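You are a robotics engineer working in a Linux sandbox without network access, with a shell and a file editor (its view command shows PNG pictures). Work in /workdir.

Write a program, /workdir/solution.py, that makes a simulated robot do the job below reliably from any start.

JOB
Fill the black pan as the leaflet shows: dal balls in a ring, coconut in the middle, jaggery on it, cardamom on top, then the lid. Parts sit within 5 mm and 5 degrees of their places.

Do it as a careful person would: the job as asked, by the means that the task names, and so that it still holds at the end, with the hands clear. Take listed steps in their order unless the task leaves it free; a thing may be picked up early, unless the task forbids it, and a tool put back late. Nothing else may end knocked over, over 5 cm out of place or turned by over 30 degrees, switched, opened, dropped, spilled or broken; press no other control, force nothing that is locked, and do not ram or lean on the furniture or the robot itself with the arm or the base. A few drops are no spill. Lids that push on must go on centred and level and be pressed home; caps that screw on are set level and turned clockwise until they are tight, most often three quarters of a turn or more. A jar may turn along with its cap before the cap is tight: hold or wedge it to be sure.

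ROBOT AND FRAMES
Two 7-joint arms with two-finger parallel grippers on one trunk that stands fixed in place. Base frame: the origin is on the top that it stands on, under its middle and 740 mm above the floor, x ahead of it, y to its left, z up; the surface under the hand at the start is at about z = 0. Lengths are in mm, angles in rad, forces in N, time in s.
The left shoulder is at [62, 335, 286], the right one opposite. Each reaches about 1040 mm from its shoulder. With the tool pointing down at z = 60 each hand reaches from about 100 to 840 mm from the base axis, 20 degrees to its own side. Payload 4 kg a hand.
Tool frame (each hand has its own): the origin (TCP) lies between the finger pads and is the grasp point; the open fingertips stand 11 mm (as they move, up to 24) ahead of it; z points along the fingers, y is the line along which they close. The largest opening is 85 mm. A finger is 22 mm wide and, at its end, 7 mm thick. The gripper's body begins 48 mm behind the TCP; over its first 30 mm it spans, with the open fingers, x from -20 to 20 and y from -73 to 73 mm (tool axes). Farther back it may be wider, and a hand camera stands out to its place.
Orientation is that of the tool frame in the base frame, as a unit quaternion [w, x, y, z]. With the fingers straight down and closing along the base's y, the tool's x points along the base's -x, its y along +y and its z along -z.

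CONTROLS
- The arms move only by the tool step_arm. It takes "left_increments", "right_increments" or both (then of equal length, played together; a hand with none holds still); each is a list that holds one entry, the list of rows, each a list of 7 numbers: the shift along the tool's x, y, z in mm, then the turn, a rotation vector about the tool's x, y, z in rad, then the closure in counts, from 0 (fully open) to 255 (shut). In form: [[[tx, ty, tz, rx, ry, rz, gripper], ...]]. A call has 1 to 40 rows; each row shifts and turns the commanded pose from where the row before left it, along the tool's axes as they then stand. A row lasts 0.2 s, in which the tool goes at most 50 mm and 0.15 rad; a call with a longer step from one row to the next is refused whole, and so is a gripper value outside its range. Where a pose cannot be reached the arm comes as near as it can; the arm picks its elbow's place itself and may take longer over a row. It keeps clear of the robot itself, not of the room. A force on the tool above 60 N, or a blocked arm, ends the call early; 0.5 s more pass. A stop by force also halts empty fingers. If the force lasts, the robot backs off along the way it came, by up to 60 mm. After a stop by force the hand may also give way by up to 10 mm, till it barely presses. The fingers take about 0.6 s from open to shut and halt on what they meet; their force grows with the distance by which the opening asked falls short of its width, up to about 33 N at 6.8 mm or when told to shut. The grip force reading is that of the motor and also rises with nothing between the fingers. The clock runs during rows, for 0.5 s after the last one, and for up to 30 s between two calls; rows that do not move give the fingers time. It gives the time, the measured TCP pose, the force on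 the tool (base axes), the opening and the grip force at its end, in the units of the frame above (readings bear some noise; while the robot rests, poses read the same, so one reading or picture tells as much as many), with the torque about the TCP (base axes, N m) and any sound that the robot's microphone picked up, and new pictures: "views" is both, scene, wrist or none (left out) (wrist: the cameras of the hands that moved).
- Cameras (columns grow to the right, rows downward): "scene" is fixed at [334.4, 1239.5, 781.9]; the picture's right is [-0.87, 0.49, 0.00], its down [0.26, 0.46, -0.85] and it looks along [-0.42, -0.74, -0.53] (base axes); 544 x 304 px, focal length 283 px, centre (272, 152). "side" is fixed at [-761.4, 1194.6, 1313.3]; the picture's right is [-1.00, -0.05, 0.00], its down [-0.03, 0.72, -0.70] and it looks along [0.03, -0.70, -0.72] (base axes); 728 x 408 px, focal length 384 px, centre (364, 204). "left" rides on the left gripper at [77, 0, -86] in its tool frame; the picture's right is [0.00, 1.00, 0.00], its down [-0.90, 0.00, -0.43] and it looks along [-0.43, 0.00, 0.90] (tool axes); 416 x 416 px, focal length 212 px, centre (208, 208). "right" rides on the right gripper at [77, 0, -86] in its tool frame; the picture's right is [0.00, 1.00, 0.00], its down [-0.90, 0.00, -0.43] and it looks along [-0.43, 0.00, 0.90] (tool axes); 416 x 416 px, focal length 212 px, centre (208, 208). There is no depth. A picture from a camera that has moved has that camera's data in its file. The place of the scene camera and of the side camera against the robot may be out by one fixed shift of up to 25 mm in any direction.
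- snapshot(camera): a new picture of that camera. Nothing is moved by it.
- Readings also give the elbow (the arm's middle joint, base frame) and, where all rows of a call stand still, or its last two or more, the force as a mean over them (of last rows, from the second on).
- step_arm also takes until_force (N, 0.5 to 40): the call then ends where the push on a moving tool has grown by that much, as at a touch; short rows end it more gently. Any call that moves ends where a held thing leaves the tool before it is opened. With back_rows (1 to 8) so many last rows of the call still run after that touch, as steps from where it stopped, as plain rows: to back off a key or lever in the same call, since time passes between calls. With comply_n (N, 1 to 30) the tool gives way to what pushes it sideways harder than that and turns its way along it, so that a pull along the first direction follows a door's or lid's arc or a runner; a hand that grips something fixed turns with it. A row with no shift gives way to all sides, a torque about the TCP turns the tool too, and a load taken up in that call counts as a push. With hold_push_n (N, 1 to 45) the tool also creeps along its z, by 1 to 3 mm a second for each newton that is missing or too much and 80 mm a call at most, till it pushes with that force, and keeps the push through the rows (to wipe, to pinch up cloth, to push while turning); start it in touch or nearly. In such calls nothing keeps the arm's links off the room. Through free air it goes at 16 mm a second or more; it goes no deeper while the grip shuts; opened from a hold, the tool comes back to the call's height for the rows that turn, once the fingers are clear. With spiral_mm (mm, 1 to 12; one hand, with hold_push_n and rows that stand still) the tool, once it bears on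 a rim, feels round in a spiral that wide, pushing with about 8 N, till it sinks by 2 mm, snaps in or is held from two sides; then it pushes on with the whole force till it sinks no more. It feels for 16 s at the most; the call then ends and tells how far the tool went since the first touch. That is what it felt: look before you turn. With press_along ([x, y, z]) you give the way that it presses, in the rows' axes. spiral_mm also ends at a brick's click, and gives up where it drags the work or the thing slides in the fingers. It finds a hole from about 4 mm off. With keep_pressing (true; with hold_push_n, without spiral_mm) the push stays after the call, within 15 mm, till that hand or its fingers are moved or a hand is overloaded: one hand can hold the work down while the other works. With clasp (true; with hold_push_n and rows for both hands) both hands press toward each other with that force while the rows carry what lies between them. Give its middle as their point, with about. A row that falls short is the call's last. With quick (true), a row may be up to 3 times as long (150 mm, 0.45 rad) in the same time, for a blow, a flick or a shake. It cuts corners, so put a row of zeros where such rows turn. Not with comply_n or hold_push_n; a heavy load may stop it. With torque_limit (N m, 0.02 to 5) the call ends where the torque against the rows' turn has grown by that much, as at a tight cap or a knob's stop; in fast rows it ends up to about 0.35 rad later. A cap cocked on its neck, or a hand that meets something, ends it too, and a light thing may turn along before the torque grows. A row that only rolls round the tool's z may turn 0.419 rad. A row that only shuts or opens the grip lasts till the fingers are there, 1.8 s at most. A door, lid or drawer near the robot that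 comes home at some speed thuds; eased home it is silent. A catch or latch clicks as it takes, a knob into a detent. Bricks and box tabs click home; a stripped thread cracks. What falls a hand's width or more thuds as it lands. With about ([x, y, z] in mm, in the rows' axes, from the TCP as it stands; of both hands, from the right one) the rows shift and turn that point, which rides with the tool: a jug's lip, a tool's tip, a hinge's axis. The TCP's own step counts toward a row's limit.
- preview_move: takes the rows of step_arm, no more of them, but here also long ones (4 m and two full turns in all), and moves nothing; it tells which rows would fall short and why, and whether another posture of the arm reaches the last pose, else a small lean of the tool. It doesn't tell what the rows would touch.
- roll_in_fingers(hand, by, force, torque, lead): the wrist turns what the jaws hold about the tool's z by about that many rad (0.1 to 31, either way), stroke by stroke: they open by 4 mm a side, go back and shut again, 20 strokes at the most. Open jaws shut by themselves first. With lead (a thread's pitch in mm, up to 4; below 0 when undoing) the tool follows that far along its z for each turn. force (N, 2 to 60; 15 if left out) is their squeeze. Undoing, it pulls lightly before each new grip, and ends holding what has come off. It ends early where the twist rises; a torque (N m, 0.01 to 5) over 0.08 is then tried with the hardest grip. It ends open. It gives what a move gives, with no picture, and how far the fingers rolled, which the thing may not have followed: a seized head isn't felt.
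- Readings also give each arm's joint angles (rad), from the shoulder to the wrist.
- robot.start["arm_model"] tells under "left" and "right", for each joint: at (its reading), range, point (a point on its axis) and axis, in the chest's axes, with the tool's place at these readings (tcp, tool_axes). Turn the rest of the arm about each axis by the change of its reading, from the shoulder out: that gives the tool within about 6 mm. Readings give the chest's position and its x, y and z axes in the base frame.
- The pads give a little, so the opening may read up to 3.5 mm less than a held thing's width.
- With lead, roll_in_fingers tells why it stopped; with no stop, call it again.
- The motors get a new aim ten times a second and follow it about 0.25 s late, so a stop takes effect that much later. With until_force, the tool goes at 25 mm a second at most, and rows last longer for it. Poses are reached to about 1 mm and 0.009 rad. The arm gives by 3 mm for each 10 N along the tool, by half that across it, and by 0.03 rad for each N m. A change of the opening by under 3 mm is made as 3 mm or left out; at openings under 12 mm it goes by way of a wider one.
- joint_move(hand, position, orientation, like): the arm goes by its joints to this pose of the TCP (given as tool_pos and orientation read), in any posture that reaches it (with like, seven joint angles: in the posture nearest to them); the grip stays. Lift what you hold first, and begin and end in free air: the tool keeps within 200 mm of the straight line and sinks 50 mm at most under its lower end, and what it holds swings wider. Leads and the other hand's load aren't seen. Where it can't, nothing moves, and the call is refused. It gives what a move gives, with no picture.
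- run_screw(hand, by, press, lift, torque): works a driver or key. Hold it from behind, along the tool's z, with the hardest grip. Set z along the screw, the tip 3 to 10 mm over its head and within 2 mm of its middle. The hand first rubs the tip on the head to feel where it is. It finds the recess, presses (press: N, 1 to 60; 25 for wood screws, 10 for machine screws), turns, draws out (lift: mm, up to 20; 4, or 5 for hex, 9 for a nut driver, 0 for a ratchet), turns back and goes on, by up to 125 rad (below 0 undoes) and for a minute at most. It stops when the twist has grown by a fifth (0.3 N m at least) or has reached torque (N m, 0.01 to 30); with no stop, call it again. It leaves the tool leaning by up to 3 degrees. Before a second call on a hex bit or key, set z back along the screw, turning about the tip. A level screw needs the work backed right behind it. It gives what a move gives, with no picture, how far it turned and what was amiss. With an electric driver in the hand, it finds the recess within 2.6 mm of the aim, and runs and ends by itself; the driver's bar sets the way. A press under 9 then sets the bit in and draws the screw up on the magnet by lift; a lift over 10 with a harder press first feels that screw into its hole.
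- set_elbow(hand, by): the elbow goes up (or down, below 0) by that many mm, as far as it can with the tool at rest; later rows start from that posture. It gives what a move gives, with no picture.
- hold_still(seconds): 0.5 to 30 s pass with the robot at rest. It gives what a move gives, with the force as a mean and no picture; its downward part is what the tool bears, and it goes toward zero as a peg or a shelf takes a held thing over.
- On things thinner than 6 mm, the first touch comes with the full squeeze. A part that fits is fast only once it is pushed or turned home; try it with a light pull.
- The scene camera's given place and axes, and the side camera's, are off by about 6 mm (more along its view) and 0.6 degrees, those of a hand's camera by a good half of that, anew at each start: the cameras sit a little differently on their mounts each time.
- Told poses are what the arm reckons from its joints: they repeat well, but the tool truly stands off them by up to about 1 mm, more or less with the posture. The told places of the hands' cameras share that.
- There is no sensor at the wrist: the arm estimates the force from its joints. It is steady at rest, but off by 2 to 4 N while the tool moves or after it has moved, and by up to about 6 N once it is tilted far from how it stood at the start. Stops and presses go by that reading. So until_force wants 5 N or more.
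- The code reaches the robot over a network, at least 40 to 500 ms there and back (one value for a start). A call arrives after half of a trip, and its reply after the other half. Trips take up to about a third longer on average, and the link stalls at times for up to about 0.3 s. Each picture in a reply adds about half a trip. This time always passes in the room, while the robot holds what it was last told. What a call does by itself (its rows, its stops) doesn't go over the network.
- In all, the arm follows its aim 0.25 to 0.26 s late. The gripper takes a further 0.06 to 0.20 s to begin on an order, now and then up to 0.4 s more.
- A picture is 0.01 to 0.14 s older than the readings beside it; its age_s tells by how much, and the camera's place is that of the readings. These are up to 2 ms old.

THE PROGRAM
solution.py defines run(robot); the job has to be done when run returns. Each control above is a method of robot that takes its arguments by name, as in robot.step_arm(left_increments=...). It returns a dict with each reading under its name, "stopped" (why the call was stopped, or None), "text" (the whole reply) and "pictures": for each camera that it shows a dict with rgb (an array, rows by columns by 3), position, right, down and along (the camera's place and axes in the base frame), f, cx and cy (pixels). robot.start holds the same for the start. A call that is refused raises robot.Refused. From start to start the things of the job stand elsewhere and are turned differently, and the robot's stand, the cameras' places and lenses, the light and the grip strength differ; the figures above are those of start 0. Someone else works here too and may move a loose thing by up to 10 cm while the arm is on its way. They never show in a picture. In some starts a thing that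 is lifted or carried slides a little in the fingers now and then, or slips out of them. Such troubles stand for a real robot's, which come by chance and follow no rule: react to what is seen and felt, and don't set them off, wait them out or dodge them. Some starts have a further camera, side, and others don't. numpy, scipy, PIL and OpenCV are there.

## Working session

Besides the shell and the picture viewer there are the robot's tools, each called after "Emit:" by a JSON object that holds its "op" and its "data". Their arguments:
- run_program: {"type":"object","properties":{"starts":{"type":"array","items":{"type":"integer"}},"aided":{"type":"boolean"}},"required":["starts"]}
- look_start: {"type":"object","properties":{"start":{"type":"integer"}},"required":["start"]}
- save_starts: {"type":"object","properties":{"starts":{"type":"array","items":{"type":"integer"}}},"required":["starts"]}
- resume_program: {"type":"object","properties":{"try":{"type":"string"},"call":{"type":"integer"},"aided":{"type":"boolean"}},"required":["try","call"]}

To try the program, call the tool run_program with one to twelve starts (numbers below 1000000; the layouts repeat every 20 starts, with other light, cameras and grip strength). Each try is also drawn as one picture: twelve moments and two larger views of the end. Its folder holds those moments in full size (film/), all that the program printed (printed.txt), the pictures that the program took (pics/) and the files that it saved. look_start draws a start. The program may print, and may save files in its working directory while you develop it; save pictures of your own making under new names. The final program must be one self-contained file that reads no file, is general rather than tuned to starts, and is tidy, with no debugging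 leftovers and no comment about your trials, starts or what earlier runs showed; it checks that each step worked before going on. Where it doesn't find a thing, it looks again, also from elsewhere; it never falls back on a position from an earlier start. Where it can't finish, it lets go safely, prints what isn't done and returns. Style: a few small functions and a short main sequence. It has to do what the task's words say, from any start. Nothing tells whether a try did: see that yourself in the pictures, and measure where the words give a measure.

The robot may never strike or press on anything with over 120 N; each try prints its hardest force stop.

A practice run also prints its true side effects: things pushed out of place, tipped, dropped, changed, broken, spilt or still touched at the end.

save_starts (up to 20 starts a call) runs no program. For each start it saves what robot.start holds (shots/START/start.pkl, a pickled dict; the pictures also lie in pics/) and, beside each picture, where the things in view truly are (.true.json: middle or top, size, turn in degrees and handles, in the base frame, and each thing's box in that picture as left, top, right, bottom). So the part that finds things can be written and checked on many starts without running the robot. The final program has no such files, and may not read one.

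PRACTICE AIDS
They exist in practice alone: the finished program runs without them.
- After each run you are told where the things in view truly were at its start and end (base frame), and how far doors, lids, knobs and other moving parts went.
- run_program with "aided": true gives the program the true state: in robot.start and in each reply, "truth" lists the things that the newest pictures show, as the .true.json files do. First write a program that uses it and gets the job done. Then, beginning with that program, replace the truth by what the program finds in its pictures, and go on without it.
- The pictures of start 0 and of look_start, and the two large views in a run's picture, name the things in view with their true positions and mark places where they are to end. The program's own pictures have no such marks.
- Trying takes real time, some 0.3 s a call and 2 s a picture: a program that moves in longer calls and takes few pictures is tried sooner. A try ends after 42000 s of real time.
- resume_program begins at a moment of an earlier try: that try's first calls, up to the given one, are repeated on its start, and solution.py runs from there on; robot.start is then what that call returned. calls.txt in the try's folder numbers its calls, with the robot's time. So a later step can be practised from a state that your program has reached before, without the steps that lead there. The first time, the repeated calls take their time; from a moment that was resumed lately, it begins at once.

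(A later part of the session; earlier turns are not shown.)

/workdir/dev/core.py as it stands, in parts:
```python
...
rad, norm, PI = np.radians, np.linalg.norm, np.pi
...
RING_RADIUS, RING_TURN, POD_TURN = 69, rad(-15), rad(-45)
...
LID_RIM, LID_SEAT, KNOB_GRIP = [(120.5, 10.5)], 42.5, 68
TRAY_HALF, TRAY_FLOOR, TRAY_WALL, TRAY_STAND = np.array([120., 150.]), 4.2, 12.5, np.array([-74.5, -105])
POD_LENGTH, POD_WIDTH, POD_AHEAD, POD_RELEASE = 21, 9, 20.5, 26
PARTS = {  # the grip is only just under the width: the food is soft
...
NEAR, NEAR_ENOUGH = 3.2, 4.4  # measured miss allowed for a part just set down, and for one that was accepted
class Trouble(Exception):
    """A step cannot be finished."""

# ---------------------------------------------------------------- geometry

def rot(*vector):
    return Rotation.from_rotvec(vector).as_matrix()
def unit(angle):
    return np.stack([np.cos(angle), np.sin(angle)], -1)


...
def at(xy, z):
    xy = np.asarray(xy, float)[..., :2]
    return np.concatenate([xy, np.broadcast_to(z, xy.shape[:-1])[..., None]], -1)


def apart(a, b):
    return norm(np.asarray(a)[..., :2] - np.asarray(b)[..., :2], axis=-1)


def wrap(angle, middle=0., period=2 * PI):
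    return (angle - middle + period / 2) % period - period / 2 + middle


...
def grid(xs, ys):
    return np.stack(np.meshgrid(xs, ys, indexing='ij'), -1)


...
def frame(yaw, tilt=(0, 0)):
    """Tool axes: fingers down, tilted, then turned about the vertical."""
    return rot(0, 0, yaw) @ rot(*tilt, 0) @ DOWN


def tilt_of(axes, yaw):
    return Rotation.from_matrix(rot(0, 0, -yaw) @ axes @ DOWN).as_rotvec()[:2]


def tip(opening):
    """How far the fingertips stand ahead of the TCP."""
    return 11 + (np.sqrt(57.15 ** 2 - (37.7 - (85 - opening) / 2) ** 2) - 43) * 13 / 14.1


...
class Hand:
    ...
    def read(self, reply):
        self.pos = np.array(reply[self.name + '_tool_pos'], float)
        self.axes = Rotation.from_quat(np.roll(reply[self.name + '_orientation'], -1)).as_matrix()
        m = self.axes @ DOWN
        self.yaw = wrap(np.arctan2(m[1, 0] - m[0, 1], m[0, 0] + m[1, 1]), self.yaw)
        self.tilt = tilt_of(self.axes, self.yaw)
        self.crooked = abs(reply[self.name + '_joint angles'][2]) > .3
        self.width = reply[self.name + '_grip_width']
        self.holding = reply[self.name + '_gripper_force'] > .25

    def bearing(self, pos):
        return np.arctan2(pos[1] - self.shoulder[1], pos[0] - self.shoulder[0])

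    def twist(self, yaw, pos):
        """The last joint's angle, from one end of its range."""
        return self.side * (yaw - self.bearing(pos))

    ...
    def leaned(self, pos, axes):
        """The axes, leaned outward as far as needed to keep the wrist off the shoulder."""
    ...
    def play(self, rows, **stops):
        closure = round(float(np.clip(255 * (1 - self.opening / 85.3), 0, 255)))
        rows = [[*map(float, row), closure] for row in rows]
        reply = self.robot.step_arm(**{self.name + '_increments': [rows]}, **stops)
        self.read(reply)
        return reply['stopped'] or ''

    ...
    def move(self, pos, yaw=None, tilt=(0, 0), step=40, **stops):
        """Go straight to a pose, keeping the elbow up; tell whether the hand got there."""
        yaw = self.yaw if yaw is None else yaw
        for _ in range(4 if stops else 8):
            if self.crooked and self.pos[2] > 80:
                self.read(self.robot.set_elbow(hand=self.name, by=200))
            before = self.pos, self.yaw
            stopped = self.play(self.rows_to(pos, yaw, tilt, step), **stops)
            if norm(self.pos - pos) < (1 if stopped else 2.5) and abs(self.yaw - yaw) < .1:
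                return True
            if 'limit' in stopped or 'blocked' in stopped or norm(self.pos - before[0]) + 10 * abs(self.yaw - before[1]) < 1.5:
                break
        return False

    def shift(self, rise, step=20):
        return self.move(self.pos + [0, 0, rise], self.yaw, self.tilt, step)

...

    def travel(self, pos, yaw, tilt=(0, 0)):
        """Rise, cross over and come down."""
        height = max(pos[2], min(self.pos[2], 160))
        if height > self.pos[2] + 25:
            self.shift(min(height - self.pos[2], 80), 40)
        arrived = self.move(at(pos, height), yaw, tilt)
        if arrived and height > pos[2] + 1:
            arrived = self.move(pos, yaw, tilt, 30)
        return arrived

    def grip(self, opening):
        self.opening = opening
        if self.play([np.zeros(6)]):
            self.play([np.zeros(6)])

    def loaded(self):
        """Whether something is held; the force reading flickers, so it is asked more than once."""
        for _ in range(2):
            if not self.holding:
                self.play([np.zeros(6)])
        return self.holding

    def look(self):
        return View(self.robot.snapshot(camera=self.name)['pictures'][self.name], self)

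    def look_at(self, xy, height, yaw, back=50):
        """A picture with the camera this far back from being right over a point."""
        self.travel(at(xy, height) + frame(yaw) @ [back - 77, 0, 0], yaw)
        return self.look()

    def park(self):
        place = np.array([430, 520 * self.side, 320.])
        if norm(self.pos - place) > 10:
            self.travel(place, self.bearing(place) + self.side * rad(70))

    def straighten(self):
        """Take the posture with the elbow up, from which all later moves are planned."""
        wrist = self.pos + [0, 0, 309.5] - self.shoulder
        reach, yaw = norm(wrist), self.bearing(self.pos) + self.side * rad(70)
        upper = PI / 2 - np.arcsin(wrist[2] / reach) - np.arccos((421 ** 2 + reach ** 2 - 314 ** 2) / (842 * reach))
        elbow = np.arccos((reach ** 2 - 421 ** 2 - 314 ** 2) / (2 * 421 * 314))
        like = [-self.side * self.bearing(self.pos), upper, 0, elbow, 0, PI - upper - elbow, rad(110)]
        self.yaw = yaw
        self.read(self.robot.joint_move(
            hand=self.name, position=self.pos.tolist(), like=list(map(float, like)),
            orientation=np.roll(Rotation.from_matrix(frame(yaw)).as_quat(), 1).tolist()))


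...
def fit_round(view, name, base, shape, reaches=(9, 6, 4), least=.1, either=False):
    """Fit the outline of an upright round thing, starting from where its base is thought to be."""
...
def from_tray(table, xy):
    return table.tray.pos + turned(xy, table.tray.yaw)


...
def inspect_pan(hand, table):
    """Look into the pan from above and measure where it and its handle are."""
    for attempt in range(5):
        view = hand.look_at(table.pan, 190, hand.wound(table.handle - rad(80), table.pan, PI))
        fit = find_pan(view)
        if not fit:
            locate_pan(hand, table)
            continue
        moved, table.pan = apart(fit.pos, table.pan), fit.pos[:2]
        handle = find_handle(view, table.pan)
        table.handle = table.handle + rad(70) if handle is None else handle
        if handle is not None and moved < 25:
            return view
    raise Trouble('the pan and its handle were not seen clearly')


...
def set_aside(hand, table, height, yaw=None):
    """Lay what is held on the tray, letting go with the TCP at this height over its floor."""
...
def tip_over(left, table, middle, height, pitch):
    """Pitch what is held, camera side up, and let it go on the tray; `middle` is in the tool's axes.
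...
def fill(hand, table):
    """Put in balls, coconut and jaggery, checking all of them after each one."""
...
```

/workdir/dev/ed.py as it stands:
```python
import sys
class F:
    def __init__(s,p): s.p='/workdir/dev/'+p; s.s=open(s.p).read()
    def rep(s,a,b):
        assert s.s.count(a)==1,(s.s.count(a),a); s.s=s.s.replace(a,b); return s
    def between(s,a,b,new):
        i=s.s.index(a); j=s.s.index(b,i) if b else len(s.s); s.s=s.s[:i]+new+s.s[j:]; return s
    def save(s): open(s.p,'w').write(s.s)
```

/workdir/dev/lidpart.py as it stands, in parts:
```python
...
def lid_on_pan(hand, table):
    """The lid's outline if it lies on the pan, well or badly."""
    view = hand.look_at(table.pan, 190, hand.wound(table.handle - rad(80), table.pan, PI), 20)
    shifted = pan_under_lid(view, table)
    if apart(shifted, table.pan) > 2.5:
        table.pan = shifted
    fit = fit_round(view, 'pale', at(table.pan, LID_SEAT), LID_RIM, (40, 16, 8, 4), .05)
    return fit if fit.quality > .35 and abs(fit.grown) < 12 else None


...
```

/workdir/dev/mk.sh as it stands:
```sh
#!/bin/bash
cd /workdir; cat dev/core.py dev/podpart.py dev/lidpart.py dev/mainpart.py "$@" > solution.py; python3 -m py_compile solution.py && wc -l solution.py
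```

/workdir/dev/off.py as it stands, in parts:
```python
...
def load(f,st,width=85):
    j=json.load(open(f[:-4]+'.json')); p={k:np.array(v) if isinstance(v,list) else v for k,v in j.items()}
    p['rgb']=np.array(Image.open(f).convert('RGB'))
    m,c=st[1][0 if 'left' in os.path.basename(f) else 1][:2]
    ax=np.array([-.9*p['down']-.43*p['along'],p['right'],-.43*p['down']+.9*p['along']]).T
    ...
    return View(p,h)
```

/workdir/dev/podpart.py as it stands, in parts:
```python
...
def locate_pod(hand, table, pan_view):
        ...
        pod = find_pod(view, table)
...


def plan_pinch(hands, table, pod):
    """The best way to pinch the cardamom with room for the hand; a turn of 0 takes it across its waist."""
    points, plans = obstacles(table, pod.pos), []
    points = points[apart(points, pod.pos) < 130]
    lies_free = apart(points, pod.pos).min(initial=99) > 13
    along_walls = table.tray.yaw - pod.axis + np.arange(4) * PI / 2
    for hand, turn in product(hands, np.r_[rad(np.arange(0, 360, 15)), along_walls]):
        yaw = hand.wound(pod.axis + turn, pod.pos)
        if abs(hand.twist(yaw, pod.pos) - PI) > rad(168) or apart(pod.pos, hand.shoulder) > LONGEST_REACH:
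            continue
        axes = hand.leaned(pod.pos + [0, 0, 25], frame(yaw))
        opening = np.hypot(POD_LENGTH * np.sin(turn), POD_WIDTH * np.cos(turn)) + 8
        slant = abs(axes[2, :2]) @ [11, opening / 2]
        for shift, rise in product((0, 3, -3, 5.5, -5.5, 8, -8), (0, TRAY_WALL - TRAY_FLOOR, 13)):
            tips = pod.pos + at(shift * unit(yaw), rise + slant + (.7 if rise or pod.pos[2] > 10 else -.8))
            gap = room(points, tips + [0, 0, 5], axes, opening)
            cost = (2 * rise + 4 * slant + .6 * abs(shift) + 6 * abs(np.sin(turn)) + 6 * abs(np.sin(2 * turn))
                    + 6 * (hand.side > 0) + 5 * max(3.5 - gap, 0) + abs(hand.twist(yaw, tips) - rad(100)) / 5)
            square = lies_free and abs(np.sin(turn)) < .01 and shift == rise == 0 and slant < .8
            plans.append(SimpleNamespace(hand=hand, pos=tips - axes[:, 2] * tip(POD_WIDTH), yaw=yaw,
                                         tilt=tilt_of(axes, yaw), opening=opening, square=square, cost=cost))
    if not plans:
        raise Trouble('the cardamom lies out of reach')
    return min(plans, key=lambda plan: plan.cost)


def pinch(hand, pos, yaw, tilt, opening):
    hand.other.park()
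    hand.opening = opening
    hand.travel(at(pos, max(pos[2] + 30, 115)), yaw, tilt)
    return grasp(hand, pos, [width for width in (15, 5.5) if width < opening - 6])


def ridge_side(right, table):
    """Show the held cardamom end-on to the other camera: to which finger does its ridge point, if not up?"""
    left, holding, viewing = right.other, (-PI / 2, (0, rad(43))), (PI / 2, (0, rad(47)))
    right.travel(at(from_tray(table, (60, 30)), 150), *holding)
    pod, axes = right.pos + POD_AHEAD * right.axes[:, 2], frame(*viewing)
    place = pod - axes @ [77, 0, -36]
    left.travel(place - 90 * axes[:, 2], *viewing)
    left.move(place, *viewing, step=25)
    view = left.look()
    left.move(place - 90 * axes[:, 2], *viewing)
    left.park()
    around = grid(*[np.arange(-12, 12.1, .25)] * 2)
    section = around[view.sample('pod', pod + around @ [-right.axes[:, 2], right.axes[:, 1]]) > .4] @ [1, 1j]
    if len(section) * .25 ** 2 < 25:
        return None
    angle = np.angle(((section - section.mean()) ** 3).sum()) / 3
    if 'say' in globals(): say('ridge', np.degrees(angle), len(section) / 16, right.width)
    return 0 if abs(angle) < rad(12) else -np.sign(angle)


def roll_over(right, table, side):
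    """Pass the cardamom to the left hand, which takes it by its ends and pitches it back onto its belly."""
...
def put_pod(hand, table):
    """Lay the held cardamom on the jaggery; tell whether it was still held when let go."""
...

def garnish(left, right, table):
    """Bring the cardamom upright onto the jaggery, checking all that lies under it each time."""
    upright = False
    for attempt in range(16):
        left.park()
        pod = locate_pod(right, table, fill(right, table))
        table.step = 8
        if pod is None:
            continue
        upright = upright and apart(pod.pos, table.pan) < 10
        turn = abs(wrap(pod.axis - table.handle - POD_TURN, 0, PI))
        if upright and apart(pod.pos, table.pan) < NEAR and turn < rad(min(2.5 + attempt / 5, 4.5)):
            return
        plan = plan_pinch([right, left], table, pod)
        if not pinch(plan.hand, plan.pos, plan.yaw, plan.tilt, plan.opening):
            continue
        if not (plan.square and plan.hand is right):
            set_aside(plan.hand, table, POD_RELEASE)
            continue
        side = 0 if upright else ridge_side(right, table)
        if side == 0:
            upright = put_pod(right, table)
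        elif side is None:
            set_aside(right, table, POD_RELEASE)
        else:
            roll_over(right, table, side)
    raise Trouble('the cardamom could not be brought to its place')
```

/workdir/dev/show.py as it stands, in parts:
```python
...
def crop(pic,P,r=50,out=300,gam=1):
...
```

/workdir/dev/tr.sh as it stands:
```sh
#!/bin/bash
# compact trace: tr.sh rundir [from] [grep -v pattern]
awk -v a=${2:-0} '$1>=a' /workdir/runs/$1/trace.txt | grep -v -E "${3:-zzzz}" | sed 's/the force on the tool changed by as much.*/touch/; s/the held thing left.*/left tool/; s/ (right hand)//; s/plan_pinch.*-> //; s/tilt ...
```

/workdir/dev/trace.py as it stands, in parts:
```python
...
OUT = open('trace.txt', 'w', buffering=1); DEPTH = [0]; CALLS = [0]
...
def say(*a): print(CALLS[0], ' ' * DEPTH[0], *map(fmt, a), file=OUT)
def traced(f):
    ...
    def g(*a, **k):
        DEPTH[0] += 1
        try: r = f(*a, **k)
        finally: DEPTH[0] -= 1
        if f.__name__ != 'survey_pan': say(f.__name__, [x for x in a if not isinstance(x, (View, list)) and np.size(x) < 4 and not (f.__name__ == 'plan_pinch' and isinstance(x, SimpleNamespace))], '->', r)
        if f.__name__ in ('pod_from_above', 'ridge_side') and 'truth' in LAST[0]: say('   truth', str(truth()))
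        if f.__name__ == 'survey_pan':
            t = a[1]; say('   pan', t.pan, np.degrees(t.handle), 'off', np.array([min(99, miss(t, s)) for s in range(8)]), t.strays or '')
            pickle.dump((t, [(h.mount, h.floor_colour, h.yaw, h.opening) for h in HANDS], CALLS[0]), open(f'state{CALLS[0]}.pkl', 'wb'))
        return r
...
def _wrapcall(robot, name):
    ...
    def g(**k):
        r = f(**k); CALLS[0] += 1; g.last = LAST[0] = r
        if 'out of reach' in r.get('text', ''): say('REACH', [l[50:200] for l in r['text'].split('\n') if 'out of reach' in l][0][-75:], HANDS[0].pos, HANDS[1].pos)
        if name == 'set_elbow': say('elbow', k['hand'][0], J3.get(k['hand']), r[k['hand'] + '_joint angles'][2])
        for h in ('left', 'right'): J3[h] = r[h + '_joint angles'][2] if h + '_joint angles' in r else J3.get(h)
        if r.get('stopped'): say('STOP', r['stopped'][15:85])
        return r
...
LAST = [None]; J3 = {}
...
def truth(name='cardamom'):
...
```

```bash
cd /workdir && dev/tr.sh 028_start2 215 'elbow' | cut -c1-125; echo ======; dev/tr.sh 028_start10 215 'elbow|choose|   pan' | grep -E 'ridge |truth|grip|put_pod|roll|tip_over' | cut -c1-80 | head -70
```

```text
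216 REACH arm can: row 1 [430.2 519. 320.1] [367.6 30.2 91.6]
218 grip 60 59.50 0.10 [367.7 30.4 28.8] -55 j3 0.14
219 put (R T 6 [ 424.1 -334.7 4.2])
222 pan [367.6 29.9] 44.15 off [ 2.2 2. 1.5 1.3 1.3 0.6 1.6 99. ]
225 choose_part (R T 7) -> [ 337.3 -312.5 4.2]
227 REACH arm can: row 1 [430.2 519. 320.1] [ 337.5 -313.1 160.9]
232 grip 38.20 38.80 3.30 [ 339. -312.9 30.3] -62 j3 0.12
233 pick (R T jaggery [ 337.3 -312.5 4.2] 0.00) -> True
234 REACH arm can: row 1 [430.2 519. 320.1] [ 338.4 -312.5 91.8]
238 grip 48 47.90 0.10 [366.8 30.7 49.4] -15 j3 0.07
239 put (R T 7 [ 337.3 -312.5 4.2])
242 pan [367.2 29.8] 44.15 off [2.3 2. 1.4 1.4 1.4 0.7 1.4 1. ]
246 REACH arm can: row 1 [430.2 519. 320.1] [ 376.5 -262.5 240. ]
248 REACH arm can: row 1 [430.2 519. 320.1] [ 348.6 -455.6 159.8]
250 pod_from_above (R T [ 335.4 -380.1 4.2]) -> <pos=[ 335.6 -381.4 4.2] axis=0.91>
250 truth ([334.0, -381.0, 8.0], 141.0, 0)
250 <hand=R pos=[ 335.6 -381.4 27.4] yaw=-2.23 op=17.00 square=True cost=0.06>
251 REACH arm can: row 1 [430.2 519. 320.1] [ 348.8 -457.6 146.3]
253 REACH arm can: row 1 [430.2 519. 320.1] [ 335.4 -382. 145.7]
256 grip 5.50 8.40 18.90 [ 335.8 -382.1 28.1] -128 j3 0.07
260 REACH rm can: row 1 [430.2 519. 320.1] [ 419.8 -230.2 149.3]
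262 REACH rm can: row 1 [ 419.8 -122.7 159.5] [ 419.8 -230.2 149.3]
269 REACH rm can: row 1 [429.2 521.4 317. ] [ 419.8 -230.2 149.3]
270 ridge 2.89 52.19 8.00
270 ridge_side (R T) -> 0
270 truth ([419.0, -217.0, 135.0], 178.0, 43)
273 REACH arm can: row 1 [430.7 519.3 320.1] [367. 29.8 149. ]
277 grip 15 14.70 0.00 [366.3 29.3 73.5] -1 j3 -0.27
278 put_pod (R T) -> True
280 REACH arm can: row 1 [430.7 519.3 320.1] [366.2 29.5 183.1]
282 pan [367.3 29.7] 44.17 off [2.3 2. 1.4 1.2 1.6 0.7 1.4 1.1]
285 pod_from_above (R T [374.6 24.7 4.9]) -> <pos=[368. 30.9 46.9] axis=-0.01>
285 truth ([366.0, 30.0, 51.0], -91.0, 0)
288 REACH rm can: row 1 [430.7 519.3 320.1] [ 429.7 -519.8 319.2]
290 locate_lid (L T) -> [361.7 320.1 0. ]
295 grip 0 35.70 26.20 [361.2 319. 68.2] 47 j3 0.19
299 pan_under_lid (T) -> [367.6 28.8]
302 grip 70 69.60 0.00 [366.8 28.8 109.3] 47 j3 0.15
303 carry_lid (L T [361.7 320.1 0. ])
305 REACH rm can: row 1 [332.8 53.8 190.1] [ 429.7 -519.8 319.2]
307 pan_under_lid (T) -> [367.6 28.6]
307 lid_on_pan (L T)
308 REACH rm can: row 1 [321.2 63. 190.1] [ 429.7 -519.8 319.2]
310 REACH rm can: row 1 [371.2 280.6 198.1] [ 429.7 -519.8 319.2]
313 REACH rm can: row 1 [385.5 340.6 199.9] [ 429.7 -519.8 319.2]
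315 REACH rm can: row 1 [385.3 340. 280.5] [ 429.7 -519.8 319.2]
318 REACH rm can: row 1 [430.2 245.5 280.7] [ 429.7 -519.8 319.2]
321 REACH rm can: row 1 [418.4 455.3 279.3] [ 429.7 -519.8 319.2]
323 locate_lid (L T)
324 REACH rm can: row 1 [286.2 339. 280.3] [ 429.7 -519.8 319.2]
327 pan_under_lid (T) -> [367.5 28.3]
327 lid_on_pan (L T)
337 locate_lid (L T)
339 REACH rm can: row 1 [311.5 137.7 213.1] [ 429.7 -519.8 319.2]
341 pan_under_lid (T) -> [367.4 28.2]
341 lid_on_pan (L T)
342 REACH rm can: row 1 [321. 62.9 189.8] [ 429.7 -519.8 319.2]
344 REACH rm can: row 1 [369.3 265.1 196.9] [ 429.7 -519.8 319.2]
347 REACH rm can: row 1 [384.5 340.2 199.6] [ 429.7 -519.8 319.2]
349 REACH rm can: row 1 [385. 340.5 280.3] [ 429.7 -519.8 319.2]
352 REACH rm can: row 1 [428.6 246.2 279.5] [ 429.7 -519.8 319.2]
356 locate_lid (L T)
357 REACH rm can: row 1 [285.4 339.5 279.3] [ 429.7 -519.8 319.2]
359 REACH rm can: row 1 [310.8 137.8 214.1] [ 429.7 -519.8 319.2]
361 pan_under_lid (T) -> [367.1 28.3]
361 lid_on_pan (L T)
362 REACH rm can: row 1 [320.7 62.4 190.2] [ 429.7 -519.8 319.2]
364 REACH rm can: row 1 [372.8 278.8 197.7] [ 429.7 -519.8 319.2]
367 REACH rm can: row 1 [384.7 340.6 198.9] [ 429.7 -519.8 319.2]
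369 REACH rm can: row 1 [384.9 341.4 279.9] [ 429.7 -519.8 319.2]
372 REACH rm can: row 1 [430. 245.5 280. ] [ 429.7 -519.8 319.2]
376 locate_lid (L T)
378 REACH rm can: row 1 [310.9 136.9 213.7] [ 429.7 -519.8 319.2]
380 pan_under_lid (T) -> [367.4 28.2]
380 lid_on_pan (L T)
381 REACH rm can: row 1 [321.5 63.4 190.5] [ 429.7 -519.8 319.2]
388 REACH rm can: row 1 [429.8 243.4 278.9] [ 429.7 -519.8 319.2]
392 locate_lid (L T)
394 REACH rm can: row 1 [311.4 136.8 213.8] [ 429.7 -519.8 319.2]
396 pan_under_lid (T) -> [367.4 27.8]
396 lid_on_pan (L T)
397 REACH rm can: row 1 [321.7 63.2 189.4] [ 429.7 -519.8 319.2]
399 REACH rm can: row 1 [320.9 63.2 270.1] [ 429.7 -519.8 319.2]
======
226 truth ([267.0, -347.0, 8.0], -90.0, 114)
237 grip 5.50 4.40 0.10 [ 264.5 -348.4 38.3] 0 j3 -0.30
243 grip 17.00 17.20 0.00 [ 264.6 -348.4 91.3] 0 j3 -0.30
260 truth ([267.0, -347.0, 8.0], -90.0, 114)
270 grip 5.50 4.80 0.10 [ 265.4 -349.3 38.1] -1 j3 -0.13
277 grip 12.80 12.80 0.00 [ 398.3 -103.5 30.6] 68 j3 0.09
290 truth ([267.0, -347.0, 8.0], -90.0, 114)
300 grip 5.50 5.60 0.00 [ 264.9 -349.5 37.1] 0 j3 -0.15
306 grip 17.00 16.40 0.10 [ 265.3 -349.2 92.1] 0 j3 -0.16
321 truth ([267.0, -347.0, 8.0], -90.0, 114)
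331 grip 5.50 5.20 0.00 [ 265.3 -349.2 36.4] 0 j3 -0.12
337 grip 17.02 17.20 0.10 [ 265.3 -348.9 92. ] 0 j3 -0.12
350 truth ([267.0, -347.0, 8.0], -90.0, 114)
360 grip 5.50 4.40 0.00 [ 264. -347.6 36.7] 0 j3 -0.13
366 grip 17.00 17.60 0.10 [ 264.3 -348. 92.1] 0 j3 -0.13
376 truth None
383 truth ([267.0, -347.0, 8.0], -90.0, 114)
392 grip 5.50 4.80 0.00 [ 264. -348.3 36.2] 0 j3 -0.12
398 grip 17.00 16.80 0.10 [ 264.5 -348.5 92.4] 0 j3 -0.12
410 truth ([267.0, -347.0, 8.0], -90.0, 114)
423 grip 15 19.60 20.00 [ 268. -342.7 28.2] 270 j3 0.47
432 grip 27.60 27.60 0.00 [ 398.5 -103.1 29.9] 68 j3 -0.26
442 truth ([401.0, -100.0, 8.0], 68.0, 114)
446 grip 5.50 7.60 23.50 [ 402.5 -101.6 28.1] -23 j3 -0.13
459 ridge 38.39 55.31 7.60
459 truth ([419.0, -166.0, 137.0], 91.0, 89)
465 grip 15.60 15.60 0.10 [ 398.7 -103.4 30.8] -97 j3 0.28
474 truth ([403.0, -102.0, 8.0], 174.0, 0)
478 grip 15 19.60 18.00 [ 402.2 -103.3 30.4] -7 j3 0.14
486 grip 28.60 28.80 0.10 [ 389.1 -275.2 25.1] 119 j3 -0.25
488 tip_over (L T [ 6.6 -0. 21.3] 17 1.15)
488 roll_over (R T -1.00)
500 truth ([398.0, -293.0, 8.0], 119.0, 115)
507 grip 5.50 9.20 22.00 [ 400.1 -294.2 28.2] -152 j3 0.25
521 ridge 51.86 38.31 8.80
521 truth ([418.0, -172.0, 138.0], 32.0, 57)
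526 grip 16.80 16.80 0.10 [ 398. -103. 31.2] -97 j3 0.18
533 truth ([397.0, -103.0, 8.0], -7.0, 0)
537 grip 15 19.60 16.70 [ 397.6 -103.5 30.1] -7 j3 0.13
545 grip 28.60 28.40 0.20 [ 387.9 -276.9 23.7] 119 j3 -0.19
547 tip_over (L T [ 6.6 -0. 21.3] 17 1.15)
547 roll_over (R T -1.00)
559 truth ([397.0, -295.0, 8.0], -61.0, 115)
566 grip 5.50 9.20 24.10 [ 398.8 -297.6 28. ] -151 j3 0.29
582 ridge -54.16 43.44 9.20
582 truth ([418.0, -169.0, 136.0], 133.0, 67)
591 grip 17.20 16.80 0.10 [ 398.7 -104.3 29.5] -277 j3 -0.38
602 truth ([402.0, -104.0, 8.0], 173.0, 116)
610 grip 15 19.60 16.90 [ 402.3 -105.7 30.5] -6 j3 0.01
617 grip 28.60 28.80 0.20 [ 388.2 -277.1 23.5] 118 j3 -0.26
619 tip_over (L T [ 6.6 -0. 21.3] 17 1.15)
619 roll_over (R T 1.00)
683 truth ([397.0, -295.0, 8.0], -62.0, 115)
688 grip 5.50 7.60 21.50 [ 396.9 -293.5 28.2] -140 j3 -1.05
703 ridge -0.87 58.50 7.60
703 truth ([407.0, -235.0, 133.0], -118.0, 91)
713 grip 15 14.40 0.10 [376. 87.5 72.5] -79 j3 -1.64
714 put_pod (R T) -> True
747 grip 55 54.40 0.00 [380.2 14.7 92. ] -76 j3 -1.87
761 truth ([378.0, 94.0, 51.0], 11.0, 115)
775 grip 5.50 5.20 1.60 [378.6 92.6 74.3] -79 j3 -1.82
781 grip 17.00 17.20 0.10 [378.5 93.9 112.7] -80 j3 -1.94
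793 truth ([379.0, 94.0, 51.0], 11.0, 115)
804 grip 5.50 7.60 9.50 [378.5 94.9 71.5] -80 j3 -1.76
811 grip 15 15.20 0.10 [377.2 88.2 72.4] -80 j3 -1.74
812 put_pod (R T) -> True
820 truth ([379.0, 88.0, 51.0], 10.0, 115)
827 grip 5.50 7.60 10.10 [380.2 88.7 71.9] -80 j3 -1.71
834 grip 15 15.20 0.00 [377. 88. 72.2] -79 j3 -1.73
835 put_pod (R T) -> True
```

```bash
cd /workdir && dev/tr.sh 028_start10 583 'REACH|choose' | awk '$1<=705' | cut -c1-110 | uniq -f1 | head -70; ls runs/028_start2/pics | tail -12 | tr '\n' ' '
```

```text
583 elbow r -0.41 -0.23
587 elbow r -0.38 -0.38
589 elbow r -0.47 -0.33
591 grip 17.20 16.80 0.10 [ 398.7 -104.3 29.5] -277 j3 -0.38
592 set_aside (R T 26 1.45)
593 elbow r -0.48 -0.33
595 elbow r -0.52 -0.27
597 elbow r -0.70 -0.70
598 STOP 10: the arm was blocked (upper arm on something outside);
598 short R [ 430. -520. 320.] [ -9.3 117.8 -37.1] {}
599 elbow l 0.36 0.36
602 pod_from_above (L T [ 398.4 -103.7]) -> <pos=[ 402.5 -104.9 4.2] axis=1.46>
602 truth ([402.0, -104.0, 8.0], 173.0, 116)
603 elbow r -1.67 -1.67
605 elbow r -1.76 -1.76
606 STOP 2: the arm was blocked (upper arm on something outside);
606 short R [ 430. -520. 320.] [ -9.6 128.1 7.1] {}
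610 grip 15 19.60 16.90 [ 402.3 -105.7 30.5] -6 j3 0.01
617 grip 28.60 28.80 0.20 [ 388.2 -277.1 23.5] 118 j3 -0.26
619 tip_over (L T [ 6.6 -0. 21.3] 17 1.15)
619 roll_over (R T 1.00)
622 elbow r -1.79 -1.76
624 elbow r -2.13 -2.13
628 elbow r -2.12 -2.12
630 elbow r -2.13 -2.13
637 short R [399.2 72.9 190. ] [ -0.3 -181.3 50.9] {}
639 elbow r -2.12 -2.12
642 elbow r -1.57 -0.15
644 elbow r -2.04 -2.04
645 short R [383.9 62.4 190. ] [-4.6 -1.2 -1.1] {}
646 pan [376.7 88.5] 45.19 off [1.7 1.3 1.9 2.2 1.6 1.6 1.5 2.2]
647 elbow r -2.04 -2.04
653 elbow r -2.03 -2.03
658 short R [379.3 61.2 240. ] [-4.1 -1.1 -4.7] {}
659 elbow r -2.03 -2.03
663 elbow r -2.04 -2.04
669 elbow r -2.05 -2.05
673 elbow r -2.06 -2.06
674 short R [ 374.3 -214.4 240. ] [ -9.4 240.1 -6.3] {}
676 elbow r -2.06 -2.06
679 elbow r -2.18 -2.18
681 elbow r -2.24 -2.24
682 short R [ 431.4 -363.4 160. ] [-66.3 87.9 35.9] {}
683 pod_from_above (R T [ 397.6 -294.3 4.2]) -> <pos=[ 397.4 -294.3 4.2] axis=0.47>
683 truth ([397.0, -295.0, 8.0], -62.0, 115)
683 <hand=R pos=[ 397.4 -294.3 27.4] yaw=-2.68 op=17.00 square=True cost=0.21>
684 elbow r -2.24 -2.24
685 STOP 10: the arm was blocked (forearm on something outside); t
685 short R [ 397.4 -294.3 160. ] [-6.7 8.6 4.6] {}
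686 elbow r -1.93 -1.36
688 grip 5.50 7.60 21.50 [ 396.9 -293.5 28.2] -140 j3 -1.05
690 elbow r -1.22 -0.88
692 elbow r -1.20 -1.15
693 STOP 6: the arm was blocked (upper arm on something outside);
693 short R [ 418.9 -185.7 150. ] [-15.5 -55.2 0.7] {}
694 elbow l 0.48 0.48
702 elbow l 0.52 0.52
703 ridge -0.87 58.50 7.60
703 ridge_side (R T) -> 0
703 truth ([407.0, -235.0, 133.0], -118.0, 91)
704 elbow r -1.53 -1.50
427_left.json 427_left.png 431_left.json 431_left.png 434_left.json 434_left.png 438_left.json 438_left.png 440_left.json 440_left.png 444_left.json 444_left.png 
```

```bash
cd /workdir && sed -n 640,646p runs/028_start10/calls.txt | cut -c1-200; cat > dev/tail_e.py <<'EOF'


def dev_run(robot):
    np.set_printoptions(precision=2)
    left, right = Hand(robot, 'left'), Hand(robot, 'right')
    for hand in (left, right):
        hand.move(at(hand.pos, 340), 0)
    for hand in (left, right):
        hand.move(np.array([440, 420 * hand.side, 340.]), 0)
        hand.straighten()
    h = left
    def show(t): print(t, np.array(LAST[0]['left_joint angles']), np.round(LAST[0]['left_elbow']), round(np.degrees(h.twist(h.yaw, h.pos))))
    def roll(a, step):
        n = int(abs(a) / step) + 1
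        h.yaw += a
        h.play([[0, 0, 0, 0, 0, -a / n]] * n)
    for p in ([400, 120, 130.], [350, 230, 160.], [400, -100, 130.]):
        p = np.array(p)
        h.move(p, h.bearing(p) + rad(70)); show('at')
        roll(rad(250), .41); show(' fast+')
        roll(rad(-290), .41); show(' fast-')
        roll(rad(290), .14); show(' slow+')
        roll(rad(-250), .14); show(' slow-')
EOF
dev/mk.sh dev/trace.py dev/tail_e.py
```

```text
640 1026.8 s step_arm
641 1026.9 s snapshot
642 1030.5 s set_elbow
643 1034.4 s step_arm
644 1035.3 s set_elbow
645 1036.0 s step_arm
646 1036.1 s snapshot
1128 solution.py
```

Emit:
{"op": "run_program", "data": {"starts": [10]}}

```text
start 10: the program ran to its end; ended at 107 s after 27 calls; force stops 0; side effects: none; picture: runs/029_start10/film.png
truly, at the start (base frame, mm): black puran pan middle [411.0, 124.0, 25.0], turned -90.0 degrees; dal ball middle [283.0, -110.0, 21.0], turned 90.0 degrees; dal ball middle [283.0, -185.0, 21.0], turned 140.0 degrees; dal ball middle [358.0, -110.0, 21.0], turned -170.0 degrees; dal ball middle [358.0, -185.0, 21.0], turned -120.0 degrees; dal ball middle [433.0, -110.0, 21.0], turned -70.0 degrees; dal ball middle [433.0, -185.0, 21.0], turned -20.0 degrees; coconut cake middle [423.0, -285.0, 14.0], turned 90.0 degrees; jaggery block middle [336.0, -262.0, 15.0], turned 90.0 degrees; large cardamom middle [267.0, -347.0, 8.0], turned -90.0 degrees; glass lid middle [366.0, 379.0, 34.0], turned -90.0 degrees; ingredient tray middle [358.0, -210.0, 9.0], turned -90.0 degrees; puran leaflet middle [651.0, -41.0, 133.0], turned -90.0 degrees; orange t-shirt middle [378.0, -518.0, 36.0], its own corners (two of the hem, then the upper outer ends) [[373.0, -439.0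, 5.0], [381.0, -511.0, 5.0], [279.0, -567.0, 5.0], [454.0, -463.0, 5.0]], the middle of its top edge [355.0, -602.0, 9.0], 21% lying open; washing basket middle [368.0, -515.0, 40.0], turned -180.0 degrees
truly, at the end (base frame, mm): black puran pan middle [411.0, 124.0, 25.0], turned -90.0 degrees; dal ball middle [283.0, -110.0, 21.0], turned 90.0 degrees; dal ball middle [283.0, -185.0, 21.0], turned 140.0 degrees; dal ball middle [358.0, -110.0, 21.0], turned -170.0 degrees; dal ball middle [358.0, -185.0, 21.0], turned -120.0 degrees; dal ball middle [433.0, -110.0, 21.0], turned -70.0 degrees; dal ball middle [433.0, -185.0, 21.0], turned -20.0 degrees; coconut cake middle [423.0, -285.0, 14.0], turned 90.0 degrees; jaggery block middle [336.0, -262.0, 15.0], turned 90.0 degrees; large cardamom middle [267.0, -347.0, 8.0], turned -90.0 degrees; glass lid middle [366.0, 379.0, 34.0], turned -90.0 degrees; ingredient tray middle [358.0, -210.0, 9.0], turned -90.0 degrees; puran leaflet middle [651.0, -41.0, 133.0], turned -90.0 degrees; orange t-shirt middle [378.0, -518.0, 36.0], its own corners (two of the hem, then the upper outer ends) [[373.0, -439.0, 5.0], [381.0, -511.0, 5.0], [279.0, -567.0, 5.0], [454.0, -463.0, 5.0]], the middle of its top edge [355.0, -602.0, 9.0], 21% lying open; washing basket middle [368.0, -515.0, 40.0], turned -180.0 degrees
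at [ 0.32  0.47 -0.31  1.92  0.2   0.78  1.74] [240. 276. 662.] 70
 fast+ [ 1.41  0.96  1.54  1.96 -1.01  1.32 -1.42] [126. -12. 522.] 320
 fast- [-0.24  0.98 -1.43  1.9   1.04  1.28  1.64] [394. 423. 525.] 30
 slow+ [ 0.43  0.46 -0.17  1.92  0.11  0.77 -2.55] [230. 259. 664.] 320
 slow- [-0.22  0.87 -1.3   1.91  0.94  1.15  1.02] [368. 410. 562.] 70
at [-0.06  0.25 -0.46  2.15  0.15  0.77  1.75] [160. 342. 694.] 70
 fast+ [ 1.38  0.84  1.76  2.2  -0.87  1.29 -1.32] [134.  21. 562.] 320
 fast- [-0.64  0.83 -1.59  2.14  0.91  1.21  1.57] [297. 522. 576.] 30
 slow+ [ 0.06  0.23 -0.32  2.15  0.1   0.76 -2.56] [156. 330. 696.] 320
 slow- [-0.64  0.66 -1.43  2.14  0.78  1.05  1.05] [256. 488. 623.] 70
at [ 0.8   0.74 -0.17  1.38  0.14  1.04  1.82] [260. 132. 598.] 70
 fast+ [ 1.49  1.02  1.25  1.42 -0.97  1.39 -1.76] [ 99. -30. 501.] 320
 fast- [ 0.38  1.01 -1.12  1.37  0.91  1.31  2.  ] [391. 206. 515.] 30
 slow+ [ 0.96  0.72  0.1   1.39 -0.08  1.03 -2.38] [225. 105. 601.] 320
 slow- [ 0.43  0.94 -0.97  1.36  0.78  1.24  1.37] [371. 198. 537.] 70
```

```bash
cd /workdir && ls runs/028_start2/pics/*left.png | sed -n 8,16p | tr '\n' ' '; python3 - <<'EOF'
import glob
from PIL import Image
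fs=sorted(glob.glob('/workdir/runs/028_start2/pics/*left.png'))
sel=fs[8:12]
im=Image.new('RGB',(416*4,416))
for i,f in enumerate(sel): im.paste(Image.open(f),(416*i,0))
im.crop((0,0,1664,300)).save('/workdir/v/s.png')
EOF
cat dev/off.py
```

```text
runs/028_start2/pics/332_left.png runs/028_start2/pics/336_left.png runs/028_start2/pics/342_left.png runs/028_start2/pics/350_left.png runs/028_start2/pics/356_left.png runs/028_start2/pics/361_left.png runs/028_start2/pics/364_left.png runs/028_start2/pics/367_left.png runs/028_start2/pics/371_left.png import sys,glob,json,pickle,os,numpy as np
from PIL import Image
exec(open('/workdir/dev/core.py').read()+open('/workdir/dev/podpart.py').read()+open('/workdir/dev/lidpart.py').read())
np.set_printoptions(precision=1,suppress=True,linewidth=200)
def state(d,n=None):
    fs=sorted(glob.glob(d+'/state*.pkl'),key=lambda f:int(f.split('state')[-1][:-4] or 0))
    return pickle.load(open(fs[0] if n is None else fs[n],'rb'))
def load(f,st,width=85):
    j=json.load(open(f[:-4]+'.json')); p={k:np.array(v) if isinstance(v,list) else v for k,v in j.items()}
    p['rgb']=np.array(Image.open(f).convert('RGB'))
    m,c=st[1][0 if 'left' in os.path.basename(f) else 1][:2]
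    ax=np.array([-.9*p['down']-.43*p['along'],p['right'],-.43*p['down']+.9*p['along']]).T
    h=SimpleNamespace(mount=m,floor_colour=c,width=width,axes=ax,pos=p['position']-ax@[77,0,-86])
    return View(p,h)
```

View /workdir/v/s.png

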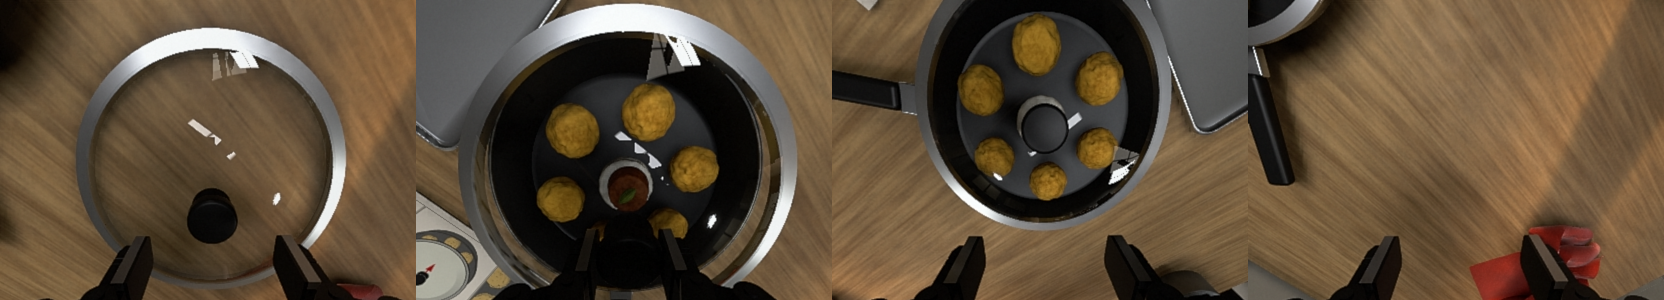

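```bash
cd /workdir && cat > dev/t18.py <<'EOF'
exec(open('/workdir/dev/off.py').read())
d='runs/028_start2'
st=pickle.load(open(sorted(glob.glob(d+'/state*.pkl'),key=lambda f:int(f.split('state')[-1][:-4]))[-1],'rb'))
for f,z,w in (('342',42.5,70),('336',77.5,36),('332',0,70)):
    v=load(f'{d}/pics/{f}_left.png',st,w)
    c=[367,29] if z else [360,319]
    for reaches in ((40,16,8,4),(16,8,4),(8,4)):
        r=fit_round(v,'pale',at(c,z),LID_RIM,reaches,.05); print(f,reaches,r.pos,round(r.grown,2),round(r.quality,2))
    for h in (8,12,16):
        r=fit_round(v,'light',at(c,z),[(108,h)],(8,4),.1,True); print('  inner',h,r.pos,round(r.grown,2),round(r.quality,2))
v=load(f'{d}/pics/342_left.png',st,70)
im=np.concatenate([np.clip((v.maps['pale']+1.2)*180,0,255),np.clip(v.maps['light']*45,0,255)],1)[:300].astype(np.uint8)
Image.fromarray(im).save('v/s.png')
EOF
python3 dev/t18.py
```

```text
342 (40, 16, 8, 4) [361.8  48.3  42.5] 9.53 0.22
342 (16, 8, 4) [371.   38.7  42.5] 0.09 0.34
342 (8, 4) [371.3  37.9  42.5] 0.38 0.38
  inner 8 [367.   27.6  42.5] 5.86 0.53
  inner 12 [365.9  26.4  42.5] 3.23 0.55
  inner 16 [364.8  25.1  42.5] 0.59 0.54
336 (40, 16, 8, 4) [367.   29.   77.5] 0.0 0.0
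336 (16, 8, 4) [367.   29.   77.5] 0.0 0.0
336 (8, 4) [367.   29.   77.5] 0.0 0.0
  inner 8 [367.   29.   77.5] 0.0 0.0
  inner 12 [367.   29.   77.5] 0.0 0.0
  inner 16 [367.   29.   77.5] 0.0 0.0
332 (40, 16, 8, 4) [361.7 320.1   0. ] 0.19 0.83
332 (16, 8, 4) [361.7 320.1   0. ] 0.19 0.83
332 (8, 4) [361.7 320.1   0. ] 0.19 0.83
  inner 8 [362.9 320.3   0. ] 1.93 0.92
  inner 12 [362.5 319.7   0. ] 0.33 0.93
  inner 16 [362.2 319.2   0. ] -1.23 0.93
```

View /workdir/v/s.png

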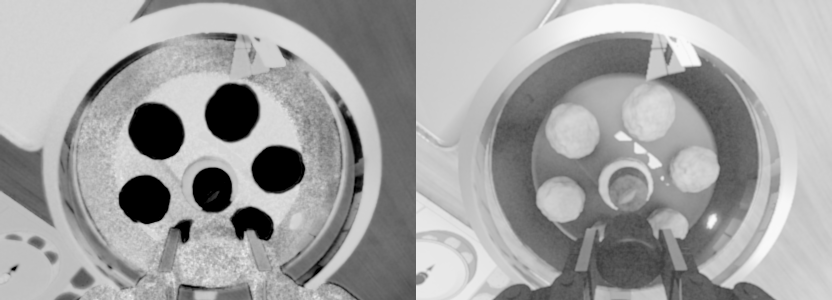

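```bash
cd /workdir && sed -i "s/(('342',42.5,70),('336',77.5,36),('332',0,70))/(('350',42.5,70),('342',77.5,36),('336',0,70))/; s/342_left.png',st,70/350_left.png',st,70/" dev/t18.py && python3 dev/t18.py
```

```text
350 (40, 16, 8, 4) [369.1  27.9  42.5] -18.26 0.54
350 (16, 8, 4) [367.9  28.7  42.5] -0.3 0.56
350 (8, 4) [367.9  28.7  42.5] -0.31 0.56
  inner 8 [368.1  28.3  42.5] 1.93 0.74
  inner 12 [368.4  28.2  42.5] -0.02 0.74
  inner 16 [368.6  28.1  42.5] -1.98 0.74
342 (40, 16, 8, 4) [366.7  29.6  77.5] -3.74 0.4
342 (16, 8, 4) [366.7  29.6  77.5] -3.74 0.4
342 (8, 4) [366.7  29.6  77.5] -3.74 0.4
  inner 8 [367.7  30.3  77.5] -0.1 0.56
  inner 12 [366.5  28.7  77.5] -3.13 0.59
  inner 16 [365.1  27.2  77.5] -6.25 0.59
336 (40, 16, 8, 4) [361.2 319.5   0. ] -0.54 0.61
336 (16, 8, 4) [361.2 319.5   0. ] -0.54 0.61
336 (8, 4) [361.2 319.5   0. ] -0.54 0.61
  inner 8 [362.  319.9   0. ] 1.78 0.56
  inner 12 [361.1 318.8   0. ] -0.42 0.57
  inner 16 [360.  317.6   0. ] -2.89 0.58
```

```bash
cd /workdir && cat > /tmp/e2.py <<'EOF'
import sys; sys.path.insert(0,'/workdir/dev')
from ed import F
f=F('core.py')
f.rep("self.crooked = abs(reply[self.name + '_joint angles'][2]) > .3","self.crooked = abs(reply[self.name + '_joint angles'][2])")
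f.rep("if self.crooked and self.pos[2] > 80:","if self.crooked > .6 and self.pos[2] > 80:")
f.between('    def travel(', '    def grip(', '''    def travel(self, pos, yaw, tilt=(0, 0)):
        """Rise, turn, cross over and come down."""
        twist = self.twist(yaw, pos)
        swivel = (abs(twist - self.twist(self.yaw, self.pos)) > .7 or self.crooked > .5) and norm(self.tilt) < .6
        height = max(pos[2], min(self.pos[2], 160), 135 * swivel)
        if height > self.pos[2] + 10:
            self.shift(min(height - self.pos[2], 80), 40)
        if swivel:
            self.swivel(twist)
        arrived = self.move(at(pos, height), yaw, tilt)
        if arrived and height > pos[2] + 1:
            arrived = self.move(pos, yaw, tilt, 30)
        return arrived

    def swivel(self, twist):
        """Turn on the spot by the joints, into the posture with the elbow up: rows would swing the elbow out."""
        yaw = self.bearing(self.pos) + self.side * twist
        axes = self.leaned(self.pos, frame(yaw))
        wrist = self.pos - 309.5 * axes[:, 2] - self.shoulder
        reach = norm(wrist)
        upper = np.arccos(wrist[2] / reach) - np.arccos(min((421 ** 2 + reach ** 2 - 314 ** 2) / (842 * reach), 1))
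        elbow = np.arccos(min((reach ** 2 - 421 ** 2 - 314 ** 2) / (2 * 421 * 314), 1))
        like = [-self.side * self.bearing(self.pos), upper, 0, elbow, 0, PI - upper - elbow, PI - twist]
        try:
            reply = self.robot.joint_move(hand=self.name, position=self.pos.tolist(), like=list(map(float, like)),
                                          orientation=np.roll(Rotation.from_matrix(axes).as_quat(), 1).tolist())
        except self.robot.Refused:
            return
        self.yaw = yaw
        self.read(reply)

''')
f.between('\n    def straighten(', '\n\n# ------', '')
f.rep("POD_RELEASE = 21, 9, 20.5, 26","POD_RELEASE = 21, 9, 20.5, 24.2")
f.save()
F('mainpart.py').rep("hand.straighten()","hand.swivel(rad(70))").save()
f=F('trace.py')
f.rep("        if 'out of reach' in r.get('text', ''): say('REACH'","        if 0: say('REACH'")
f.rep("        r = f(**k); CALLS[0] += 1;","        try: r = f(**k)\n        except robot.Refused as e: say('REFUSED', name, str(e)[:80], str(e)[80:160]); raise\n        CALLS[0] += 1;")
f.rep("        for h in ('left', 'right'): J3[h]","        if name == 'joint_move' and (np.abs(np.array(r[k['hand'] + '_joint angles']) - k['like']).max() > .35): say('swivel', k['hand'][0], np.array(k['like']), np.array(r[k['hand'] + '_joint angles']))\n        if 'right_elbow' in r and r['right_elbow'][1] < -540 and CALLS[0] > 9: say('ELBOW OUT', np.array(r['right_elbow']))\n        for h in ('left', 'right'): J3[h]")
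f.save()
f=F('lidpart.py')
f.rep("table.pan, PI), 20)","table.pan, PI))")
f.rep("LID_RIM, (40, 16, 8, 4), .05)","LID_RIM, (16, 8, 4), .05)")
f.save()
f=F('podpart.py')
f.rep("def plan_pinch(hands, table, pod):","def plan_pinch(hands, table, pod, failed):")
f.rep("    lies_free = apart(points, pod.pos).min(initial=99) > 13\n",
"""    spine = pod.pos[:2] + np.linspace(-9, 9, 7)[:, None, None] * unit(pod.axis)
    leaning = apart(points, spine).min(initial=99) < 4
""")
f.rep("(0, TRAY_WALL - TRAY_FLOOR, 13))","(0, TRAY_WALL - TRAY_FLOOR, 13) if leaning else [0])")
f.rep("""            square = lies_free and abs(""","""            cost += sum(20 for old in failed if old.hand is hand and norm(old.tips - tips) < 12
                        and abs(wrap(old.yaw - yaw, 0, PI)) < rad(25))
            square = not leaning and abs(""")
f.rep("""pos=tips - axes[:, 2] * tip(POD_WIDTH), yaw=yaw,
                                         tilt=tilt_of(axes, yaw), opening=opening, square=square, cost=cost))""",
"""tips=tips, pos=tips - axes[:, 2] * tip(POD_WIDTH), yaw=yaw,
                                         tilt=tilt_of(axes, yaw), opening=opening, square=square, cost=cost))""")
f.rep("+ 6 * (hand.side > 0) +","+ 3 * (hand.side > 0) +")
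f.rep("if width < opening - 6])","if width < opening - 6]) and hand.width > 6.5")
f.between("    right.travel(at(from_tray(table, (60, 30))","    around = grid(*[np.arange(-12",'''    arrived = right.travel(at(from_tray(table, (60, 30)), 150), *holding)
    pod, across, axes = right.pos + POD_AHEAD * right.axes[:, 2], [-right.axes[:, 2], right.axes[:, 1]], frame(*viewing)
    place = pod - axes @ [77, 0, -36]
    arrived = arrived and left.travel(place - 90 * axes[:, 2], *viewing) and left.move(place, *viewing, step=25)
    view = left.look()
    if 'say' in globals(): say('   held', str(truth()))
    left.move(left.pos - 90 * axes[:, 2], left.yaw, left.tilt)
    left.park()
    right.move(right.pos)
''')
f.rep("pod + around @ [-right.axes[:, 2], right.axes[:, 1]])","pod + around @ across)")
f.rep("if len(section) * .25 ** 2 < 25:","if not arrived or len(section) * .25 ** 2 < 25:")
f.between("def garnish(",None,'''def garnish(left, right, table):
    """Bring the cardamom upright onto the jaggery, checking all that lies under it each time."""
    upright, failed, regrips = False, [], 0
    for attempt in range(24):
        left.park()
        pod = locate_pod(right, table, fill(right, table))
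        table.step = 8
        if pod is None:
            continue
        upright = upright and apart(pod.pos, table.pan) < 10
        turn = abs(wrap(pod.axis - table.handle - POD_TURN, 0, PI))
        if upright and apart(pod.pos, table.pan) < NEAR and turn < rad(min(2.5 + attempt / 5, 4.5)):
            return
        plan = plan_pinch([right, left], table, pod, failed)
        if not pinch(plan.hand, plan.pos, plan.yaw, plan.tilt, plan.opening):
            failed.append(plan)
            continue
        askew = plan.hand.width > POD_SEATED and regrips < 2 and not upright
        if askew or not (plan.square and plan.hand is right):
            regrips += plan.square
            set_aside(plan.hand, table, POD_RELEASE)
            continue
        side, regrips = 0 if upright else ridge_side(right, table), 0
        if side == 0:
            upright = put_pod(right, table)
        elif side is None:
            set_aside(right, table, POD_RELEASE)
        else:
            roll_over(right, table, side)
    raise Trouble('the cardamom could not be brought to its place')
''')
f.save()
F('core.py').rep("POD_LENGTH, POD_WIDTH, POD_AHEAD, POD_RELEASE = 21, 9, 20.5, 24.2","POD_LENGTH, POD_WIDTH, POD_SEATED, POD_AHEAD, POD_RELEASE = 21, 9, 8.7, 20.5, 24.2").save()
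F('trace.py').rep("('pod_from_above', 'ridge_side') and","('pod_from_above',) and").save()
EOF
python3 /tmp/e2.py && dev/mk.sh dev/trace.py
cat > dev/pod.sh <<'EOF'
#!/bin/bash
# pod story of a run
for d in "$@"; do echo "== $d"; awk '/pod_from_above/{p=1} p' /workdir/runs/$d/trace.txt | grep -E 'ridge |truth|held|grip (5.5|15)|put_pod|tip_over|hand=|STOP|short|REFUSED|ELBOW|swivel|lid_on' | grep -v touch | grep -v "changed by as much" | sed -E 's/plan_pinch.*hand=(.).*tips=(\[[^]]*\]).*opening=([0-9]+).*square=(.).*cost=([0-9]+).*/plan \1 \2 op\3 \4 c\5/; s/(grip [0-9.]+ [0-9.]+ [0-9.]+).*/\1/; s/tip_over.*/tip_over/; s/\.0([],])/\1/g; s/^[0-9]+ +//' | awk '{$1=$1};1' | cut -c1-90 | tr '\n' '|' | sed 's/|truth/\ntruth/g'; echo; done
EOF
chmod +x dev/pod.sh
```

```text
1125 solution.py
```

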